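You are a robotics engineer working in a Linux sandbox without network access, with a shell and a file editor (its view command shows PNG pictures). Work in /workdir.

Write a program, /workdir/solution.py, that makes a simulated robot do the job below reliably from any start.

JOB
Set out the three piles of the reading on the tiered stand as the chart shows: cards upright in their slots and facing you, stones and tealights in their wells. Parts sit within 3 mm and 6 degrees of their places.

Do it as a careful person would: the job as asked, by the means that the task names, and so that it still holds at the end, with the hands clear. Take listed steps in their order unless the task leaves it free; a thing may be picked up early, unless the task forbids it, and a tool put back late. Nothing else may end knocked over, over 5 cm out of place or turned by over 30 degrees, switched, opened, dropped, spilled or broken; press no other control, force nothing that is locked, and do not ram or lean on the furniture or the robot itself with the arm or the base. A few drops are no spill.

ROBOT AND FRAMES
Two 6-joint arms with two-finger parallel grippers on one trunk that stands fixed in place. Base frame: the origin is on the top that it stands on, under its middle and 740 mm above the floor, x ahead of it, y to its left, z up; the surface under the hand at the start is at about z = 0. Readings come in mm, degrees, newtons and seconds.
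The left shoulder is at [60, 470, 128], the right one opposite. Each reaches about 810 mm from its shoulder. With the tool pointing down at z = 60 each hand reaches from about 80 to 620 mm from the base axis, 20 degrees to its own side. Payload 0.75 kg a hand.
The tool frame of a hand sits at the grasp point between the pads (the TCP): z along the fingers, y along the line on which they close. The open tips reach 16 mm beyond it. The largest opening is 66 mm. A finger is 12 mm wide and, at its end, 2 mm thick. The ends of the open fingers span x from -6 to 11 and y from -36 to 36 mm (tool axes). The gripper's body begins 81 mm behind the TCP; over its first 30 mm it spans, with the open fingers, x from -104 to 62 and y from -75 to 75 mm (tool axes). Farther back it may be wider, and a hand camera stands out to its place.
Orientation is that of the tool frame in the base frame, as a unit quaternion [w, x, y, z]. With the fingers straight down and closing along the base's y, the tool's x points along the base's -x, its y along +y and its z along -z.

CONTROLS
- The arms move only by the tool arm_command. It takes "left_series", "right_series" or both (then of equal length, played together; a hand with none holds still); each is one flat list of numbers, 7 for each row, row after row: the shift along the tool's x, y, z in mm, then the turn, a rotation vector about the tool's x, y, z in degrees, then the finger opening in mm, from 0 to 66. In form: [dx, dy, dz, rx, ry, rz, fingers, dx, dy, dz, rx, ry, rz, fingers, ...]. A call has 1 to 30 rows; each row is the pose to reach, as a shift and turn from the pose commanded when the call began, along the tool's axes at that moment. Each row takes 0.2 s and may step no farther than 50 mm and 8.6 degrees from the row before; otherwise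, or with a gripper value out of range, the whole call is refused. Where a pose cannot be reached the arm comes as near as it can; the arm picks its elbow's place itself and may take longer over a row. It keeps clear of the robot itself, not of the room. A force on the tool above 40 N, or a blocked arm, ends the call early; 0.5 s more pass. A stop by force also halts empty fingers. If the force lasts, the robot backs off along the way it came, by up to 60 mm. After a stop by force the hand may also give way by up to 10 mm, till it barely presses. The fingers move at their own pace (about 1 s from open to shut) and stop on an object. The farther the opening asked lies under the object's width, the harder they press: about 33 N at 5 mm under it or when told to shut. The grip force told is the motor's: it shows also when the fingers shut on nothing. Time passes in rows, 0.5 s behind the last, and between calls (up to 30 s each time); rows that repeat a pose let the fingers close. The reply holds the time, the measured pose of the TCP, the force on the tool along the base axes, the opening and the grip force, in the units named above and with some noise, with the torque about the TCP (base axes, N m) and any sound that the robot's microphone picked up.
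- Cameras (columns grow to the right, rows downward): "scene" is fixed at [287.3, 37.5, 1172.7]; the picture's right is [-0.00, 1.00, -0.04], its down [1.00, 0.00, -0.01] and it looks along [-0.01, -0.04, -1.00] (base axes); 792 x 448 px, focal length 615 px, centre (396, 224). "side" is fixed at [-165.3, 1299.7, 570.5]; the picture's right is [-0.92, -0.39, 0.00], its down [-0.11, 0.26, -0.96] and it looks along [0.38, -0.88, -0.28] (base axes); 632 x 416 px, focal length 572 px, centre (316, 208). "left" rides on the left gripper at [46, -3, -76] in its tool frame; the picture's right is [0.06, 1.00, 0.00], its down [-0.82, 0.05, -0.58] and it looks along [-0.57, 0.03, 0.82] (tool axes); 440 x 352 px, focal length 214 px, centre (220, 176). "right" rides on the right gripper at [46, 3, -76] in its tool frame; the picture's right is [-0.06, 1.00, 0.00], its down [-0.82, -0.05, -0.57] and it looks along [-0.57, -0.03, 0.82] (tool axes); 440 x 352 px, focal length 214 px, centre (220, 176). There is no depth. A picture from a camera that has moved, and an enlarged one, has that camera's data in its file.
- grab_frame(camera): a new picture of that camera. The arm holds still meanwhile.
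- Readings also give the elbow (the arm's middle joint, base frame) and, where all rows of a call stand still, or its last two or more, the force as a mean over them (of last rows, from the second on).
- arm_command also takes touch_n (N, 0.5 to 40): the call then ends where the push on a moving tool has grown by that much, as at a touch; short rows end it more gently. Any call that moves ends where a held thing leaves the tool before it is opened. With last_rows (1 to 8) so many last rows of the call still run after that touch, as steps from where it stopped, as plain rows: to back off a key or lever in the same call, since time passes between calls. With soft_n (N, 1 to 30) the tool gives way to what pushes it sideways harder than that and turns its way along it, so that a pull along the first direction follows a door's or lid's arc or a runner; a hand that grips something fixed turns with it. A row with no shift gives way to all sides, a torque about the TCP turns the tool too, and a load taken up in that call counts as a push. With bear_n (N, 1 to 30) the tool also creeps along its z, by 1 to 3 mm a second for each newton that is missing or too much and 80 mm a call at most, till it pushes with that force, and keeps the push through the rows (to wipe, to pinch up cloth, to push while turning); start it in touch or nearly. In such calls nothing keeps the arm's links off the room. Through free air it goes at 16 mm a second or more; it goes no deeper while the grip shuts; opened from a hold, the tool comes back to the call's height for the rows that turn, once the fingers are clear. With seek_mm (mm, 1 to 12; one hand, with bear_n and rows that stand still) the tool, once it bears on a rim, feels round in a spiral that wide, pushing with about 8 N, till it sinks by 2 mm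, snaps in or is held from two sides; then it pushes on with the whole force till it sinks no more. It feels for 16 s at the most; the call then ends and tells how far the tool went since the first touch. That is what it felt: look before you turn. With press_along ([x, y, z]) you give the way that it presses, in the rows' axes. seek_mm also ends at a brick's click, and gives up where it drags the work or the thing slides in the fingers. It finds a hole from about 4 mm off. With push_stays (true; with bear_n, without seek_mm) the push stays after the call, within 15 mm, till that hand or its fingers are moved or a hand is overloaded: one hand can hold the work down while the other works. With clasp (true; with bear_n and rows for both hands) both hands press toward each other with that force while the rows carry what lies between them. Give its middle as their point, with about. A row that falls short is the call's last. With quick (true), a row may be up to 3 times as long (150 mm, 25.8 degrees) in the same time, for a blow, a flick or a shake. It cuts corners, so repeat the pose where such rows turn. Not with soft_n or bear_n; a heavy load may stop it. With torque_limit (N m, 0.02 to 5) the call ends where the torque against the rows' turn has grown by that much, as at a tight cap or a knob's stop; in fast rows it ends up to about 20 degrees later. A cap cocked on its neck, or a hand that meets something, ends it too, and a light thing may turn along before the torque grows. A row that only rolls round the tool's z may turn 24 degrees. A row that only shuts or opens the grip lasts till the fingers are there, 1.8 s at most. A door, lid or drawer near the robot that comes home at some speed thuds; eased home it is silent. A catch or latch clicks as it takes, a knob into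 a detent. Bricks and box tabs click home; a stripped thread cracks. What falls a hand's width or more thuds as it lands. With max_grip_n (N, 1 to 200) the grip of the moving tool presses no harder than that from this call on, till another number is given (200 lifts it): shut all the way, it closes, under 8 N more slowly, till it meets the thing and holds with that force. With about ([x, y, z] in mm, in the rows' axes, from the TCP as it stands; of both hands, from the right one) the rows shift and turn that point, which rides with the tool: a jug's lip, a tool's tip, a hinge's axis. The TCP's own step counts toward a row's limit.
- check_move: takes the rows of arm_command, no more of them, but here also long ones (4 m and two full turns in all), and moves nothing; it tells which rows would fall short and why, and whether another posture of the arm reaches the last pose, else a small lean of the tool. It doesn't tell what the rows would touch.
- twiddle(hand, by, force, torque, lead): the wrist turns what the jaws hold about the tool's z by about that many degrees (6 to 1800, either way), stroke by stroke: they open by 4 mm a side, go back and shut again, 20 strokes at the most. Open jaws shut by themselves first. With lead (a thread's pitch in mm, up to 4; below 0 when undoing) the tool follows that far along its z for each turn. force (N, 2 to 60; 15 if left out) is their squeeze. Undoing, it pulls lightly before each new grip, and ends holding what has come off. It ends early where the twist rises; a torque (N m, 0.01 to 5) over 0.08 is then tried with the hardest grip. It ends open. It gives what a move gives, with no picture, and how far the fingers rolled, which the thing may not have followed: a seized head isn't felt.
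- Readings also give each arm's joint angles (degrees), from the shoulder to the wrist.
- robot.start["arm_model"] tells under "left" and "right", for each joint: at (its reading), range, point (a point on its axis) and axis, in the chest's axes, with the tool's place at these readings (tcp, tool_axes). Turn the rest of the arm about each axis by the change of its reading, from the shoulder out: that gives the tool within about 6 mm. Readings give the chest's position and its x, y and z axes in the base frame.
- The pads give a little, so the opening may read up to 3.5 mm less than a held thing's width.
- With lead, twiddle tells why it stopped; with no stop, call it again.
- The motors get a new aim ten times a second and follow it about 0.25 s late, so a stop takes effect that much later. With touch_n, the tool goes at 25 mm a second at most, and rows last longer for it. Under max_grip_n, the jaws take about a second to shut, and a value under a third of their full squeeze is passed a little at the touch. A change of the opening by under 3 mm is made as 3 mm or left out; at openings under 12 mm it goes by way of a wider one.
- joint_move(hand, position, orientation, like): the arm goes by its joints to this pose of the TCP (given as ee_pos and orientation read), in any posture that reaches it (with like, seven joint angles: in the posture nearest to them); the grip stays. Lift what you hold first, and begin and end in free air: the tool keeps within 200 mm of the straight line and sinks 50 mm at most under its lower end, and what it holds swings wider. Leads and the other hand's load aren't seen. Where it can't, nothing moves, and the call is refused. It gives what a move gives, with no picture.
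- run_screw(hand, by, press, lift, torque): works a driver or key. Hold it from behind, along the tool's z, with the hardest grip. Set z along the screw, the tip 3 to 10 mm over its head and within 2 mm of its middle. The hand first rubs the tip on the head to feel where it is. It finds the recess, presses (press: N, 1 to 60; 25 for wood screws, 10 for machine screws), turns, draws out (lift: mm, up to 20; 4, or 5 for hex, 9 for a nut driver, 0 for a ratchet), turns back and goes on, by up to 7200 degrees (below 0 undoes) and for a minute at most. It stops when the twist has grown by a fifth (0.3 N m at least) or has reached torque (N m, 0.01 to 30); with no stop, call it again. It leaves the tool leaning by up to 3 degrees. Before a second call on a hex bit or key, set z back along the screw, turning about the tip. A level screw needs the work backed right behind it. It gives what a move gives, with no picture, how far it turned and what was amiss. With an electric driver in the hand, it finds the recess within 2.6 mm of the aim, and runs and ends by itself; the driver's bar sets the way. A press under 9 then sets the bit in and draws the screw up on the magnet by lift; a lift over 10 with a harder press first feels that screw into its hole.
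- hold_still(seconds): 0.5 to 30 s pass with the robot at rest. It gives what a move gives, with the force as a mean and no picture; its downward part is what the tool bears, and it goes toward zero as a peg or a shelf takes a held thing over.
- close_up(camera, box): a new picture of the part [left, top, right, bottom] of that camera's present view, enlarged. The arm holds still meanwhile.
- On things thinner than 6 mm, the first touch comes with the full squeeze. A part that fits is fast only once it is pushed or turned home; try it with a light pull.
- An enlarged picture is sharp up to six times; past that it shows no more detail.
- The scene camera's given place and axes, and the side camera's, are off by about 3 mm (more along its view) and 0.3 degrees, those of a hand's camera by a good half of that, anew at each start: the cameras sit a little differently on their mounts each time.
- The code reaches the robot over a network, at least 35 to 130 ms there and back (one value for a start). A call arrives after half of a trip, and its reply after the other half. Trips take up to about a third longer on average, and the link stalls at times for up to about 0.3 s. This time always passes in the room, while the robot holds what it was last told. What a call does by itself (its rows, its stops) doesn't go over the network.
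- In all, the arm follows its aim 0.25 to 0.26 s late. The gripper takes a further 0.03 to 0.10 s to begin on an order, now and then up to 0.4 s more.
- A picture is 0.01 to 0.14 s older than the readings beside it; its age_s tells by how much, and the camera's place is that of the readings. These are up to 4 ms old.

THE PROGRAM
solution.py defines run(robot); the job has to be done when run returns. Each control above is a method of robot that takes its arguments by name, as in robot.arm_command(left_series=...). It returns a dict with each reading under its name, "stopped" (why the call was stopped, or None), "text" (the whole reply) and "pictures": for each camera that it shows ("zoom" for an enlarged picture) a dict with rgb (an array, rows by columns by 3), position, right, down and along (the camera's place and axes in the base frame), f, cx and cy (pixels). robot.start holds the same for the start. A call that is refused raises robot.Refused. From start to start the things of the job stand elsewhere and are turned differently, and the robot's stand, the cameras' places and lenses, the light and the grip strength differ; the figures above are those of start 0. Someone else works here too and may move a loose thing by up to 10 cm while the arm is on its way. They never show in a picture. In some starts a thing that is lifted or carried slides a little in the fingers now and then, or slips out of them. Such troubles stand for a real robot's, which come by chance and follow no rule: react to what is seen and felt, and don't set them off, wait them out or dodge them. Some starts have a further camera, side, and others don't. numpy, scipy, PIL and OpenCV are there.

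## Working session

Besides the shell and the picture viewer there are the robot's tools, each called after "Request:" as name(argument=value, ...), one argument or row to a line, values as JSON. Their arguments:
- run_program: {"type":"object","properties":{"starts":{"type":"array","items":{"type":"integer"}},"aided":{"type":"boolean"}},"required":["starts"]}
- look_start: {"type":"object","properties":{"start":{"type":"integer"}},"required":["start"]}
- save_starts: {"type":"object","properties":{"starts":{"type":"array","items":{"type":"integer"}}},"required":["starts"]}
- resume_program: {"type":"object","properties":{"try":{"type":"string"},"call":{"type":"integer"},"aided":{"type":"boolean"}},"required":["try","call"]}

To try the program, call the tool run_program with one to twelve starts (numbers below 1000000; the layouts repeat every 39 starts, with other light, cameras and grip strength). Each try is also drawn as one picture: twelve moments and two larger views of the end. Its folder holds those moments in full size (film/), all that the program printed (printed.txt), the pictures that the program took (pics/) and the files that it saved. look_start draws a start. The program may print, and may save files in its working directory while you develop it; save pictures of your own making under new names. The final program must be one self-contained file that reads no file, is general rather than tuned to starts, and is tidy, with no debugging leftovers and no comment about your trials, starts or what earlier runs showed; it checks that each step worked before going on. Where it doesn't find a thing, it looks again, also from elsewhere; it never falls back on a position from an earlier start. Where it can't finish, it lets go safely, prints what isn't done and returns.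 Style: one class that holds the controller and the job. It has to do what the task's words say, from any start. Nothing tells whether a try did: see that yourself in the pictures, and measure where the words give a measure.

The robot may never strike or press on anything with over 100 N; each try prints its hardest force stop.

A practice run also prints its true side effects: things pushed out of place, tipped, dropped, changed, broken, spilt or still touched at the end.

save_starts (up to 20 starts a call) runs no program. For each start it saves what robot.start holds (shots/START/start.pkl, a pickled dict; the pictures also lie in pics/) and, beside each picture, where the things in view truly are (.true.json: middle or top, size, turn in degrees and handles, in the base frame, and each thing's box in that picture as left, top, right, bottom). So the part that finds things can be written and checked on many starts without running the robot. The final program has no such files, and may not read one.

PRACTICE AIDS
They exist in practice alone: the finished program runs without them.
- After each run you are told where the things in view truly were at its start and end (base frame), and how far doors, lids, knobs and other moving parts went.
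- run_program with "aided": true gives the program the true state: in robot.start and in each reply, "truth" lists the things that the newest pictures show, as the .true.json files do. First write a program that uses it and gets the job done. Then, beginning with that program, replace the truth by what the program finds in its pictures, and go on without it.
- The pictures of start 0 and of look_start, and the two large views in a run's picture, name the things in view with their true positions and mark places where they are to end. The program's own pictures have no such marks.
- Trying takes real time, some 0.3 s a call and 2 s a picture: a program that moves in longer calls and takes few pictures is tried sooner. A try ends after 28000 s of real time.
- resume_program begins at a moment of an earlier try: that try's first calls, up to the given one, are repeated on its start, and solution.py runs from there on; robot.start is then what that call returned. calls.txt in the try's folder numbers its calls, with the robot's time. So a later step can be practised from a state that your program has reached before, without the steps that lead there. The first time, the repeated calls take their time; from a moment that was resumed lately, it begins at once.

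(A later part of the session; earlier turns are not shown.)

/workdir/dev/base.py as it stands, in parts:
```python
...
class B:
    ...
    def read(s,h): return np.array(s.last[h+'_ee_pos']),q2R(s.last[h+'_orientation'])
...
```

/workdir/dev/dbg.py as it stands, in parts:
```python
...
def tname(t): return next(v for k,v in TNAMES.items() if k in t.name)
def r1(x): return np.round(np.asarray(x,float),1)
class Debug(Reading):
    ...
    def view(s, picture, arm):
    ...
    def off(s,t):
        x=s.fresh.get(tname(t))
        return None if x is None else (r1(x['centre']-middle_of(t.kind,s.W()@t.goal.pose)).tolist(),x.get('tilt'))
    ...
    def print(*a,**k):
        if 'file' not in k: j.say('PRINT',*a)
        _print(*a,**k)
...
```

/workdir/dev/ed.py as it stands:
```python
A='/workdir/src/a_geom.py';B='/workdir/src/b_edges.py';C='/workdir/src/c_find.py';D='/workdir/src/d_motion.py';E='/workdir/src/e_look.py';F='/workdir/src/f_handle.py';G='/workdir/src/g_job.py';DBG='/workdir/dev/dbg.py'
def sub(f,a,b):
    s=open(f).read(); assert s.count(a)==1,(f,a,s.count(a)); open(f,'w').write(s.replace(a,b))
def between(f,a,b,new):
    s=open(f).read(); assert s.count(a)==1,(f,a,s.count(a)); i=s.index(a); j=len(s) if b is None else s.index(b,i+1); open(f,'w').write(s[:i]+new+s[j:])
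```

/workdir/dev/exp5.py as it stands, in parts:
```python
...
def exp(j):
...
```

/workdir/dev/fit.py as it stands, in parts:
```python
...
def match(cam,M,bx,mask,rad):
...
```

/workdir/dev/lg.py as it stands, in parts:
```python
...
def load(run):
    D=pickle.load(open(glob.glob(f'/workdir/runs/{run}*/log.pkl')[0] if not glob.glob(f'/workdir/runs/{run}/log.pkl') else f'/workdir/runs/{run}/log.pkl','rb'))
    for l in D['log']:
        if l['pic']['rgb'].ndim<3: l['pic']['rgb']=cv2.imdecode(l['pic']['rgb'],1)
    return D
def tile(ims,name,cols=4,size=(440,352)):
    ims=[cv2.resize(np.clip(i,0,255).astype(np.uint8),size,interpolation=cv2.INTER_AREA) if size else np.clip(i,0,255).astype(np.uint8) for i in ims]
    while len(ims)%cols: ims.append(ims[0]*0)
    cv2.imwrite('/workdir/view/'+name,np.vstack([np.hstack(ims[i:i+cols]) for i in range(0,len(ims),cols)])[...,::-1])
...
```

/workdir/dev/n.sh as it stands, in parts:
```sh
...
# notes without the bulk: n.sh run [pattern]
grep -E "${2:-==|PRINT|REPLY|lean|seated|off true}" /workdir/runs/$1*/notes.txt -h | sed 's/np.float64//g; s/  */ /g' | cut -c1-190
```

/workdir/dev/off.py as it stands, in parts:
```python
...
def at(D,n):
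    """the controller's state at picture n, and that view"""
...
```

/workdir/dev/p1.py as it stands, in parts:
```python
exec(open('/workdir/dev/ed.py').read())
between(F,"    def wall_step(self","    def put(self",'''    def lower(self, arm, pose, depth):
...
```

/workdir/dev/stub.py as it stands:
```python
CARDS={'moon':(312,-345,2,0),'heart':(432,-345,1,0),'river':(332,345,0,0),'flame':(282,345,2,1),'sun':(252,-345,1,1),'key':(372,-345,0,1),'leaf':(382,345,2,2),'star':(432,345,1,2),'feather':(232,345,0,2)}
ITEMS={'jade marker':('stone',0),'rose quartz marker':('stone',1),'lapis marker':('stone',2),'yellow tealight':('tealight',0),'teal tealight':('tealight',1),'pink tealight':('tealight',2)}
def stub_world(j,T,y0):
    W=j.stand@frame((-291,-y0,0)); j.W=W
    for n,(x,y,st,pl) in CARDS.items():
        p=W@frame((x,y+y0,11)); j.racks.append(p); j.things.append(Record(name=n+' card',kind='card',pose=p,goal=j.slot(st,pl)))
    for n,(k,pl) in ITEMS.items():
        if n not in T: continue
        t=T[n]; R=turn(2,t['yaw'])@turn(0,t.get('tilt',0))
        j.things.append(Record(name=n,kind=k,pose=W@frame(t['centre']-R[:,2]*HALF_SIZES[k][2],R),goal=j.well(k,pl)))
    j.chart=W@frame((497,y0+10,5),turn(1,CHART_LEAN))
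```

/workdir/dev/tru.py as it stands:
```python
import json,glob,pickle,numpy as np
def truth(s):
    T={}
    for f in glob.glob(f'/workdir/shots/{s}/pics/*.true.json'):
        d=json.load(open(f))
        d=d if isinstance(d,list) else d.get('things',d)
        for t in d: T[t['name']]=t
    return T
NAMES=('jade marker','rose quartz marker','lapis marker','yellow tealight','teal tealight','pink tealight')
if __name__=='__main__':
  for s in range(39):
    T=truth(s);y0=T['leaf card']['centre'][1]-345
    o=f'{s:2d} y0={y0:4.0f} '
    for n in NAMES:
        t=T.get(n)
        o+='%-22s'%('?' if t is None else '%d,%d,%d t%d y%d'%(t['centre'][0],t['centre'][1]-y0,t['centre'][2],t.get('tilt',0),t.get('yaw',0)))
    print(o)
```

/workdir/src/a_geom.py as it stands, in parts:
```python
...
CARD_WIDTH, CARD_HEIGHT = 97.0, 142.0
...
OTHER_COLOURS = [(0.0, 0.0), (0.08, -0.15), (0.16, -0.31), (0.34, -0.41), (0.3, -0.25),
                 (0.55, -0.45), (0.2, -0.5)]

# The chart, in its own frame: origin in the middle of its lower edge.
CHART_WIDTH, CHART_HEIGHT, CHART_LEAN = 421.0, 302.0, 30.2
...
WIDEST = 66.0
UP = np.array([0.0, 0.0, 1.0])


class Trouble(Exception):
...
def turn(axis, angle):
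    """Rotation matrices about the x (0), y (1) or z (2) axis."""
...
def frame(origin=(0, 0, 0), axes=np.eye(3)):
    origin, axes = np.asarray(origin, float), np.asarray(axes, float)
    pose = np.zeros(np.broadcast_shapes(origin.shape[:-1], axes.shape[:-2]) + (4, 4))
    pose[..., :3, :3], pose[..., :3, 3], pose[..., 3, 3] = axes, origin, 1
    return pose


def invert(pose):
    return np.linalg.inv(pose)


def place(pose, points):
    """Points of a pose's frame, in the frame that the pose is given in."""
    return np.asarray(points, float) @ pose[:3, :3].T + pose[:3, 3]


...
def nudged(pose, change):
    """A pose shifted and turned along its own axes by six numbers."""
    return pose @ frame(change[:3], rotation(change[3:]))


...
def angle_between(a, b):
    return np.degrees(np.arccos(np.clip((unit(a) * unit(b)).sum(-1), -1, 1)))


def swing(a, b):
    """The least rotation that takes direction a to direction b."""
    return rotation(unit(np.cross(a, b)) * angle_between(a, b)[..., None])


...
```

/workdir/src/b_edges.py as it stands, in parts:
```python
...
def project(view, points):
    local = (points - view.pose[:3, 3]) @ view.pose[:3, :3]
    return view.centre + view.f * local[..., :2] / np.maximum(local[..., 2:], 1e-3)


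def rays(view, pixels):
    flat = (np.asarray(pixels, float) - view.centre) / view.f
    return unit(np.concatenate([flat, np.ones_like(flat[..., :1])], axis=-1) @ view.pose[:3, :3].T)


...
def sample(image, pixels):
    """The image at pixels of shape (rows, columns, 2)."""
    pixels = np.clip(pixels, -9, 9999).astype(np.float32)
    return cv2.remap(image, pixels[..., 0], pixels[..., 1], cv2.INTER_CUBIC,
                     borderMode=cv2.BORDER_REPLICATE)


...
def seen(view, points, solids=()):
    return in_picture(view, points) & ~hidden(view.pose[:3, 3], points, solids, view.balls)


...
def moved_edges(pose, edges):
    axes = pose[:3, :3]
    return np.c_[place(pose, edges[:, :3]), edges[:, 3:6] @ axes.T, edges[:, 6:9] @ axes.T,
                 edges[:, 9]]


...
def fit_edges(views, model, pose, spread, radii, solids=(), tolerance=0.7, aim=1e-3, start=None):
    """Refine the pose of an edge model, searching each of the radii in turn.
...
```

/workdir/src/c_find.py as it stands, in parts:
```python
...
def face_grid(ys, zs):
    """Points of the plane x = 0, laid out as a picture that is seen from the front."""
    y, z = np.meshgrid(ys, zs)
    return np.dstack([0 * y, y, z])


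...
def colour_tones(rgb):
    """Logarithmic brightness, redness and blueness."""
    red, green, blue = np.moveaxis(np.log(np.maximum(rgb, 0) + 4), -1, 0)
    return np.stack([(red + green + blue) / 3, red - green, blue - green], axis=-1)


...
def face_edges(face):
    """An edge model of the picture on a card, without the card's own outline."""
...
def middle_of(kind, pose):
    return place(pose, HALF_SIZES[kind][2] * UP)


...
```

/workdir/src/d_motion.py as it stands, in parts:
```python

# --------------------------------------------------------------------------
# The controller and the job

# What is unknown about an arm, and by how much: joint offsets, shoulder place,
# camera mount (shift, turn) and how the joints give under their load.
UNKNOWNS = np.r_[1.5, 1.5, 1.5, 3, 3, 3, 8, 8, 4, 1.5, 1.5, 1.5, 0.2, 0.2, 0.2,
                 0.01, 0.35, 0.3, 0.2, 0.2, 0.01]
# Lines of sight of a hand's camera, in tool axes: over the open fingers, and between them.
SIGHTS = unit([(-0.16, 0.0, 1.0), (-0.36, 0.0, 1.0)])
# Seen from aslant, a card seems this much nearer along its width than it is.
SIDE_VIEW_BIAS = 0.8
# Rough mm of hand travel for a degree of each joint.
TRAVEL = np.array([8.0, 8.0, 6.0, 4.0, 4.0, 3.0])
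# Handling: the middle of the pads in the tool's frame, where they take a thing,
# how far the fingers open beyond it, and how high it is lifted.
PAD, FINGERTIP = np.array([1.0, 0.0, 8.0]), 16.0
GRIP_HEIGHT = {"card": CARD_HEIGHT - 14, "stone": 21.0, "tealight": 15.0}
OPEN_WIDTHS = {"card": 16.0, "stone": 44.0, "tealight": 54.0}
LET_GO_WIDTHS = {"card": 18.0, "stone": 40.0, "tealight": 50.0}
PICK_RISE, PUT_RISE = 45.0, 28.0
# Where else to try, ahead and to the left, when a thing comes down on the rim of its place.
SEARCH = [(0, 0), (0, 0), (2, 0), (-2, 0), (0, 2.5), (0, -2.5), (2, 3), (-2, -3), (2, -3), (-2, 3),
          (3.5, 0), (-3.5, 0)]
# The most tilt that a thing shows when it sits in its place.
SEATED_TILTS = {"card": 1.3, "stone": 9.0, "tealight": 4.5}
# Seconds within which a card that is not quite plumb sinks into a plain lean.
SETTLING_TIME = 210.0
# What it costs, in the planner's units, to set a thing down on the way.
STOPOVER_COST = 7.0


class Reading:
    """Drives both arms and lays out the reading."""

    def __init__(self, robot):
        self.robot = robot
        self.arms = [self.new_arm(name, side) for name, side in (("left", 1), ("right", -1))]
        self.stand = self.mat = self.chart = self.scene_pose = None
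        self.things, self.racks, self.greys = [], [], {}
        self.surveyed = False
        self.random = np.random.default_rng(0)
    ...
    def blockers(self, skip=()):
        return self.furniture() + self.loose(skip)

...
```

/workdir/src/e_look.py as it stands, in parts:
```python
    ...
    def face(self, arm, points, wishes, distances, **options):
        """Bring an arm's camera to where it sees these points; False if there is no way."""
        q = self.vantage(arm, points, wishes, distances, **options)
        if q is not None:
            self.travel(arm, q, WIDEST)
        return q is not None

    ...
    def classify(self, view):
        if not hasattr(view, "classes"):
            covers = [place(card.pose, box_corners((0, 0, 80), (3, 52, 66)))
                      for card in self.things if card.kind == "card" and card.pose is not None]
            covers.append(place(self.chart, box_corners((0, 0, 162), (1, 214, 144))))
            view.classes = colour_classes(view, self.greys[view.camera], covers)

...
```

View /workdir/view/m2.png

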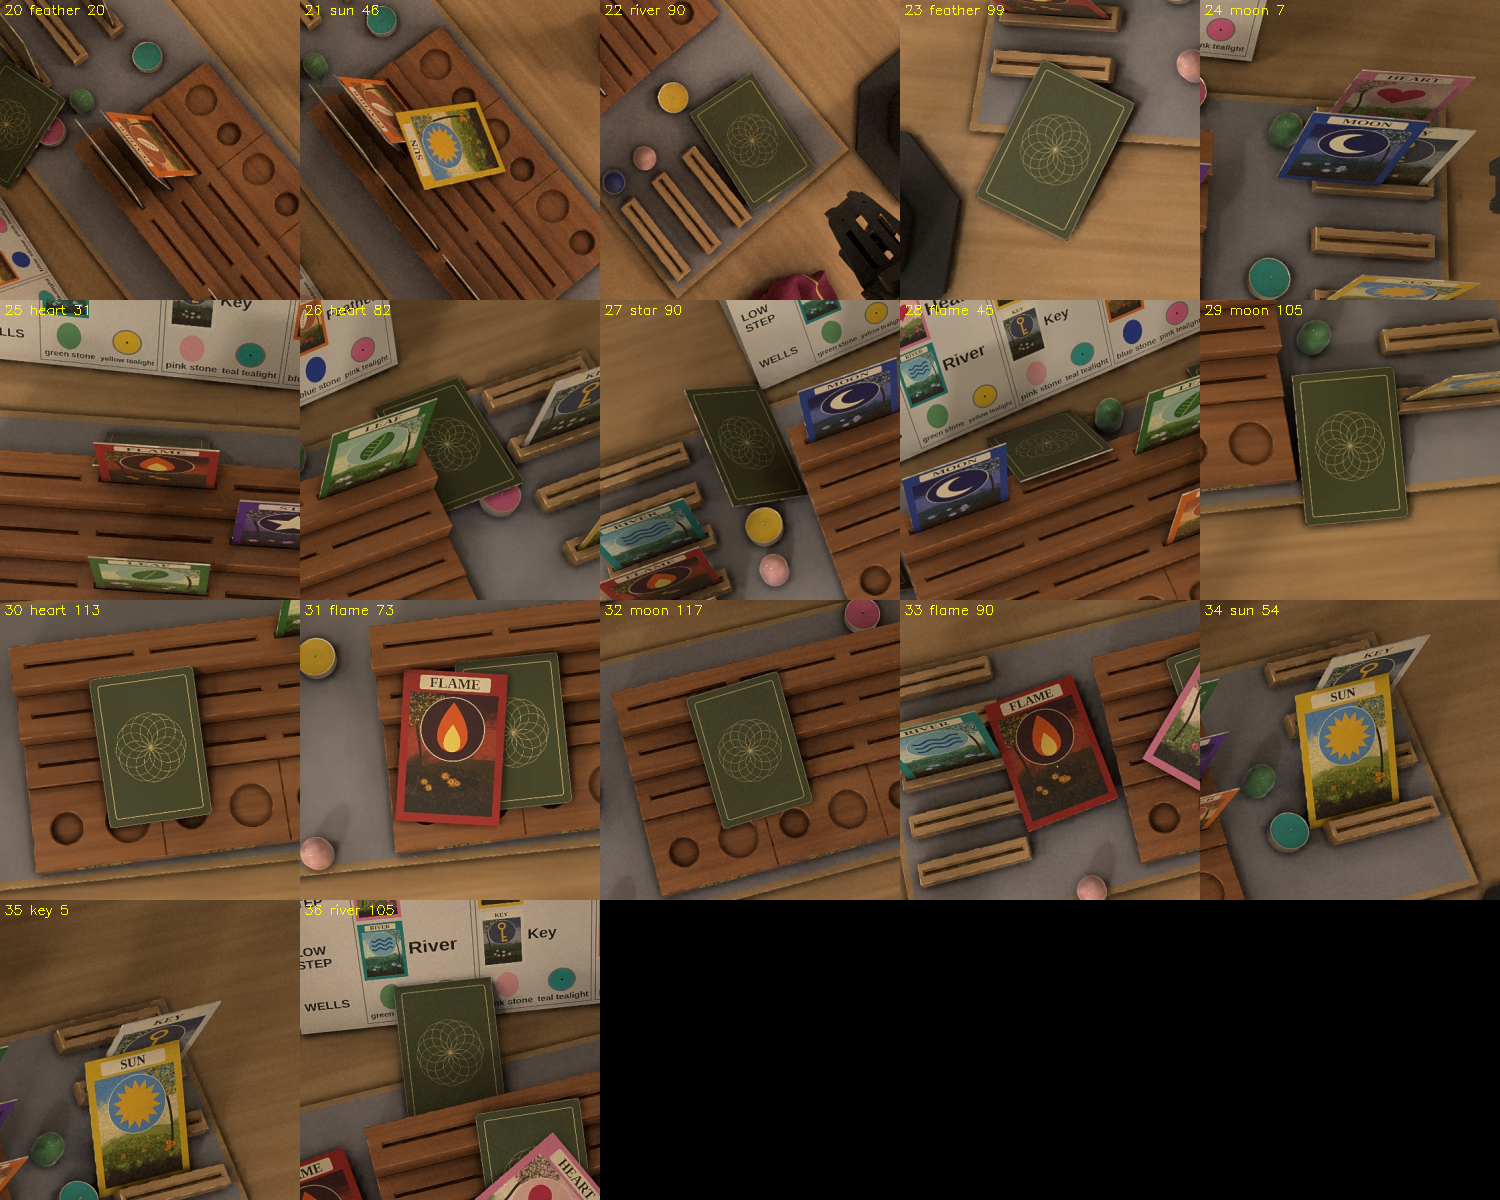

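```bash
cd /workdir && python3 - <<'E'
exec(open('/workdir/dev/off.py').read())
ex=pickle.load(open('dev/fallen.pkl','rb'))
out=[]
for k in (7,23,30):
    run,i,n,t=ex[k]; D=load(run); j,v=at(D,i); j.classify(v)
    c=v.colours; m=np.uint8((c[...,1]<0.08)&(c[...,2]<-0.25))
    m=cv2.morphologyEx(m,cv2.MORPH_CLOSE,np.ones((7,7))); cnt=max(cv2.findContours(m,0,1)[0],key=cv2.contourArea)
    quad=cv2.approxPolyN(cv2.convexHull(cnt),4).reshape(4,2).astype(np.float32) if hasattr(cv2,'approxPolyN') else cv2.approxPolyDP(cv2.convexHull(cnt),20,True).reshape(4,2).astype(np.float32)
    if np.linalg.norm(quad[0]-quad[1])>np.linalg.norm(quad[1]-quad[2]): quad=np.roll(quad,1,0)
    H=cv2.getPerspectiveTransform(quad,np.float32([[0,0],[97,0],[97,142],[0,142]])*4+20)
    im=cv2.warpPerspective(v.l['pic']['rgb'],H,(97*4+40,142*4+40),flags=cv2.INTER_CUBIC); out.append(np.clip(im*1.5,0,255))
    cc=cv2.warpPerspective(c,H,(97*4+40,142*4+40)); print(np.median(cc[70:130,70:350].reshape(-1,3),0), 'all',np.median(c.reshape(-1,3),0),cv2.__version__)
    g=np.log(im.mean(2)+8.)
    print('row',(np.argmax(g[80:130,26:70].mean(0))+26-20)/4,(np.argmax(g[80:130,360:402].mean(0))+360-20)/4,'col',(np.argmax(g[26:70,80:340].mean(1))+26-20)/4,(np.argmax(g[540:582,80:340].mean(1))+540-20)/4)
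tile(out,'m.png',3,None)
E
```

```text
[ 3.97 -0.11 -0.37] all [ 4.21  0.19 -0.36] 4.12.0
row 7.0 89.25 col 8.0 134.25
[ 4.05 -0.1  -0.27] all [ 4.41  0.16 -0.31] 4.12.0
row 6.75 89.25 col 9.0 134.25
[ 3.95 -0.11 -0.34] all [ 4.11  0.19 -0.36] 4.12.0
row 7.5 89.5 col 7.75 134.75
```

View /workdir/view/m.png

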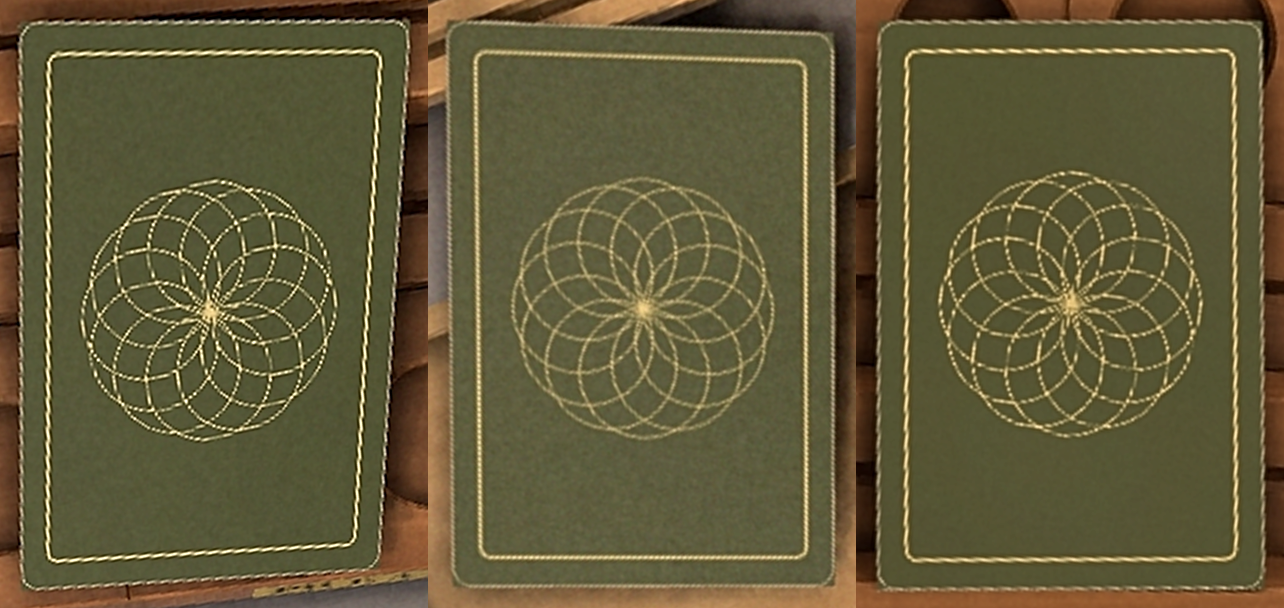

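```bash
cd /workdir && python3 - <<'E'
exec(open('dev/ed.py').read())
sub(C,'''# --------------------------------------------------------------------------
# The stones and the tealights
''','''# --------------------------------------------------------------------------
# Cards that have fallen

def card_back():
    """The back that all cards share: a gold frame and rosette on olive green."""
    size = np.array([CARD_WIDTH, CARD_HEIGHT], int)
    lines = np.zeros(4 * size[::-1], np.float32)
    cv2.rectangle(lines, (30, 30), (4 * size - 31).tolist(), 1, 5)
    for axes in turn(2, np.arange(0, 360, 30)):
        cv2.circle(lines, (2 * size + 66 * axes[:2, 0]).round().astype(int).tolist(), 66, 1, 3)
    gold = cv2.resize(lines, size.tolist(), interpolation=cv2.INTER_AREA)[..., None]
    return (55, 62, 42) + gold * (110, 85, 45)


def shown_edges(card, view, pose):
    """The edge model of the side that a card shows to a view."""
    if place(invert(pose), view.pose[:3, 3])[0] < 0:
        return card.edges
    return moved_edges(TURNED_OVER, card.back_edges)


def attitudes(full_turn):
    """Axes, in a camera's frame, of cards that show it a side at all slants and spins."""
    frontal = np.array([[0, -1, 0], [0, 0, -1], [1, 0, 0.0]])
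    return [turn(2, about) @ turn(0, slant) @ turn(2, spin - about) @ frontal
            for slant, ways in ((0, 1), (38, 4), (54, 6), (65, 8), (73, 10))
            for about in np.arange(ways) * 180 / ways for spin in range(0, full_turn, 15)]


def match_side(view, image, pattern, distance, full_turn):
    """Rough poses of the flat things, about this far off, that look most like a pattern of
    one pixel to the millimetre.  A slant looks the same either way."""
    cell = 5.0 * view.f / distance
    small = cv2.resize(image, None, fx=1 / cell, fy=1 / cell, interpolation=cv2.INTER_AREA)
    small = cv2.copyMakeBorder(small, 6, 6, 6, 6, cv2.BORDER_REPLICATE)
    pattern, half = cv2.GaussianBlur(pattern, (0, 0), 2.5), np.array(pattern.shape[1::-1]) / 2
    matches, poses = [], []
    for axes in attitudes(full_turn):
        warp = -axes[:2, 1:] / 5.0
        reach = np.ceil(np.abs(warp) @ half)
        warped, mask = [cv2.warpAffine(layer, np.c_[warp, reach - warp @ half],
                                       (2 * reach + 1).astype(int).tolist())
                        for layer in (pattern, np.ones(pattern.shape[:2], np.float32))]
        mask = np.uint8(mask > 0.99)
        scores = np.nan_to_num(cv2.matchTemplate(small, warped, cv2.TM_CCOEFF_NORMED, mask=mask))
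        _, score, _, corner = cv2.minMaxLoc(scores * (scores < 1))
        matches.append((score - 2 / mask.sum() ** 0.5, (corner + reach - 5.5) * cell - 0.5, axes))
    kept = []
    for _, pixel, axes in sorted(matches, key=lambda match: -match[0]):
        if len(kept) < 5 and all(np.linalg.norm(pixel - other) > 4 * cell
                                 or np.abs(axes - its)[:2, 1:].max() > 0.5 for other, its in kept):
            kept.append((pixel, axes))
            ray = rays(view, pixel)
            aimed = swing(view.pose[:3, 2], ray) @ view.pose[:3, :3]
            middle = view.pose[:3, 3] + ray * distance / (ray @ view.pose[:3, 2])
            poses += [frame(middle, aimed @ slanted) @ frame(-CARD_HEIGHT / 2 * UP)
                      for slanted in (axes, axes * np.outer((1, 1, -1), (-1, 1, 1)))]
    return poses


def align_side(view, image, pattern, pose, solids):
    """Refine the pose of a pattern on an image, from blurred to sharp."""
    height, width = pattern.shape[:2]
    grid = face_grid(width / 2 - np.arange(0.5, width, 3), height / 2 - np.arange(0.5, height, 3))
    pattern = cv2.GaussianBlur(pattern, (0, 0), 1.2)[::3, ::3]
    pose = pose @ frame(CARD_HEIGHT / 2 * UP)
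    for blur in (2.5, 2.5, 1.5, 1.5, 1.5, 0.7, 0.7, 0.7):
        shown = seen(view, place(pose, grid).reshape(-1, 3), solids).reshape(*grid.shape[:2], 1)

        def misses(change):
            miss = np.atleast_3d(sample(image, project(view, place(nudged(pose, change), grid)))
                                 - pattern) * shown
            miss = (miss - miss.sum((0, 1)) / max(shown.sum(), 1)) * shown
            return cv2.GaussianBlur(miss, (0, 0), blur).ravel()

        miss = misses(np.zeros(6))
        slopes = np.transpose([misses(step) - misses(-step) for step in np.eye(6)]) / 2
        trusted = slopes / (1 + (miss[:, None] / 0.15) ** 2)
        pose = nudged(pose, -1.3 * np.linalg.solve(trusted.T @ slopes + 1e-4 * np.eye(6),
                                                   trusted.T @ miss))
    return pose @ frame(-CARD_HEIGHT / 2 * UP)


def find_fallen(view, card, spot, solids):
    """Fits of a card, face up or down and at any slant, in a view of about this spot."""
    distance = (spot - view.pose[:3, 3]) @ view.pose[:3, 2]
    colours = cv2.GaussianBlur(view.colours, (0, 0), view.f / distance)
    green = np.exp(-(((colours[..., 1:] - BACK_COLOUR) / (0.14, 0.2)) ** 2).sum(-1) ** 2)
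    back = np.pad(np.ones(card.face.shape[:2], np.float32), 12)
    fits = []
    for image, pattern, side, full_turn in (
            (colours, colour_tones(card.face), frame(), 360), (green, back, TURNED_OVER, 180)):
        image = image.astype(np.float32)
        for pose in match_side(view, image, pattern, distance, full_turn):
            pose = align_side(view, image, pattern, pose, solids) @ side
            fits.append(fit_edges([view], partial(shown_edges, card), pose, (20, 20, 20, 8, 8, 8),
                                  (5, 4, 3, 2, 2), solids, 0.9))
    return sorted(fits, key=lambda fit: -fit.count * fit.share)


# --------------------------------------------------------------------------
# The stones and the tealights
''')
sub(A,'''# The chart, in its own frame''','''BACK_COLOUR = (-0.12, -0.33)

# The chart, in its own frame''') if False else None
sub(A,'''                 (0.55, -0.45), (0.2, -0.5)]
''','''                 (0.55, -0.45), (0.2, -0.5)]
BACK_COLOUR = (-0.12, -0.33)
''')
sub(A,'''UP = np.array([0.0, 0.0, 1.0])
''','''UP = np.array([0.0, 0.0, 1.0])
TURNED_OVER = np.diag([-1.0, -1.0, 1.0, 1.0])
''')
E
cat > dev/t33.py <<'E'
exec(open('/workdir/dev/off.py').read())
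ex=pickle.load(open('/workdir/dev/fallen.pkl','rb'))
ks=eval(sys.argv[1]); offs=eval(sys.argv[2]); BE=face_edges(card_back()); last=None; ims=[]; res={}
for k in ks:
    run,i,n,t=ex[k]
    if run!=last: D=load(run); last=run
    for o in offs:
        if D['log'][i+o]['tag']!='fallen '+n or (o and D['log'][i+o]['camera']=='scene'): continue
        j,v=at(D,i+o); j.classify(v); card=next(c for c in j.things if tname(c)==n); card.back_edges=BE
        T=(v.truth or {}).get(n) or dict(centre=t[0],tilt=t[2])
        t0=time.time(); fits=find_fallen(v,card,np.r_[T['centre'][:2],60],j.blockers([card])); t0=time.time()-t0
        e=[np.linalg.norm(middle_of('card',f.pose)-T['centre']) for f in fits]
        f=fits[0]; wrong=[(int(g.count),round(g.share,2)) for g,x in zip(fits,e) if x>25][:1]
        print(k,v.camera[0],'back' if shown_edges(card,v,f.pose) is not card.edges else 'face',f.count,f'{f.share:.2f}',r1(middle_of('card',f.pose)-T['centre']),'tilt',round(angle_between(f.pose[:3,2],UP)),T['tilt'],'wrong',wrong,round(t0,1))
        res[k,o]=f.pose
pickle.dump(res,open(f'/workdir/dev/fallen_fit{offs[0]}.pkl','wb'))
E
python3 dev/t33.py "range(37)" "[0]" | sed 's/np.float64//g; s/  */ /g'
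```

```text
0 s back 266 0.93 [-0.2 4.5 14. ] tilt 90 90 wrong [(146, (0.5))] 11.1
1 s face 306 0.76 [ 4.1 2.1 -0.1] tilt 38 37 wrong [(101, (0.29))] 11.1
2 s face 61 0.16 [-189.8 -204.8 -144.5] tilt 86 4 wrong [(61, (0.16))] 9.9
3 s face 104 0.42 [ 22.4 -11.6 -46.5] tilt 46 80 wrong [(104, (0.42))] 9.7
4 s face 257 0.78 [ 0.8 -3.4 0.2] tilt 111 112 wrong [(139, (0.52))] 10.3
5 s face 241 0.61 [-3.1 1.5 1.6] tilt 75 75 wrong [(71, (0.22))] 9.1
6 s face 281 0.72 [-2.2 0.6 -1.5] tilt 62 62 wrong [(102, (0.68))] 8.8
7 s back 153 0.52 [-1.6 0.8 0.6] tilt 72 104 wrong [(62, (0.47))] 9.0
8 s back 120 0.44 [ 22.6 -2.9 -41.4] tilt 127 60 wrong [(120, (0.44))] 8.0
9 s face 311 0.76 [-2.3 1.3 -0.4] tilt 74 74 wrong [(154, (0.53))] 9.0
10 s face 174 0.45 [ 85.5 -137.7 -193.4] tilt 162 70 wrong [(174, (0.45))] 10.0
11 s back 82 0.28 [-11.6 -36.8 80.8] tilt 149 43 wrong [(82, (0.28))] 10.4
12 s face 294 0.85 [-1.9 -7.6 0. ] tilt 26 26 wrong [(130, (0.65))] 10.8
13 s face 243 0.66 [1.3 3.6 4.9] tilt 89 90 wrong [(87, (0.23))] 9.9
14 s back 102 0.38 [-0. 8.7 12.5] tilt 103 81 wrong [(94, (0.33))] 10.1
15 s back 175 0.60 [117.9 -26.1 19.2] tilt 89 90 wrong [(175, (0.6))] 9.4
16 s face 288 0.83 [-6.6 8.3 -1.1] tilt 33 32 wrong [(62, (0.24))] 9.2
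17 s face 283 0.73 [-5.4 5.8 -5.2] tilt 63 62 wrong [(68, (0.33))] 9.2
18 s face 10 0.03 [ 62.1 -53.7 -12.9] tilt 73 5 wrong [(10, (0.03))] 9.2
19 s back 126 0.43 [-10.9 16.7 51.1] tilt 99 72 wrong [(126, (0.43))] 10.7
20 s face 271 0.77 [-4.3 -3.4 -5. ] tilt 20 20 wrong [(122, (0.42))] 10.7
21 s face 360 0.91 [-4.3 -4. -4. ] tilt 47 46 wrong [(161, (0.77))] 11.0
22 s back 209 0.71 [-4.8 -5.9 5.8] tilt 91 90 wrong [(92, (0.49))] 10.4
23 s back 149 0.51 [-1.9 -0.3 3.9] tilt 80 99 wrong [(60, (0.15))] 8.9
24 s face 210 0.85 [-1.4 1.9 -7. ] tilt 7 7 wrong [(87, (0.53))] 8.7
25 s back 28 0.41 [-117.4 -2.5 -6.4] tilt 164 31 wrong [(28, (0.41))] 8.8
26 s back 70 0.25 [-14.3 3.4 34.7] tilt 83 82 wrong [(70, (0.25))] 8.9
27 s face 86 0.27 [-135.3 109.2 64.6] tilt 13 90 wrong [(86, (0.27))] 9.9
28 s back 247 0.85 [-3.4 2.1 7.5] tilt 46 45 wrong [(93, (0.39))] 9.1
29 s back 133 0.57 [-0.5 -3.1 -0.4] tilt 75 105 wrong [(123, (0.42))] 8.9
30 s back 149 0.51 [-2.1 -4.7 4.3] tilt 65 113 wrong [(24, (0.63))] 8.9
31 s face 205 0.55 [-1.3 -4.2 -1.2] tilt 78 73 wrong [(68, (0.44))] 9.5
32 s back 118 0.55 [-4.7 -2.3 -4.2] tilt 87 117 wrong [(20, (0.69))] 10.6
33 s face 214 0.63 [-6.4 -0.8 0.3] tilt 88 90 wrong [(86, (0.32))] 9.8
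34 s face 310 0.78 [-5.7 -0.5 -2.8] tilt 54 54 wrong [(88, (0.39))] 9.7
35 s face 54 0.13 [ 30.9 -12.2 25.4] tilt 91 5 wrong [(54, (0.13))] 9.8
36 s back 92 0.31 [13.7 -3.9 15.5] tilt 12 105 wrong [(91, (0.31))] 9.1
```

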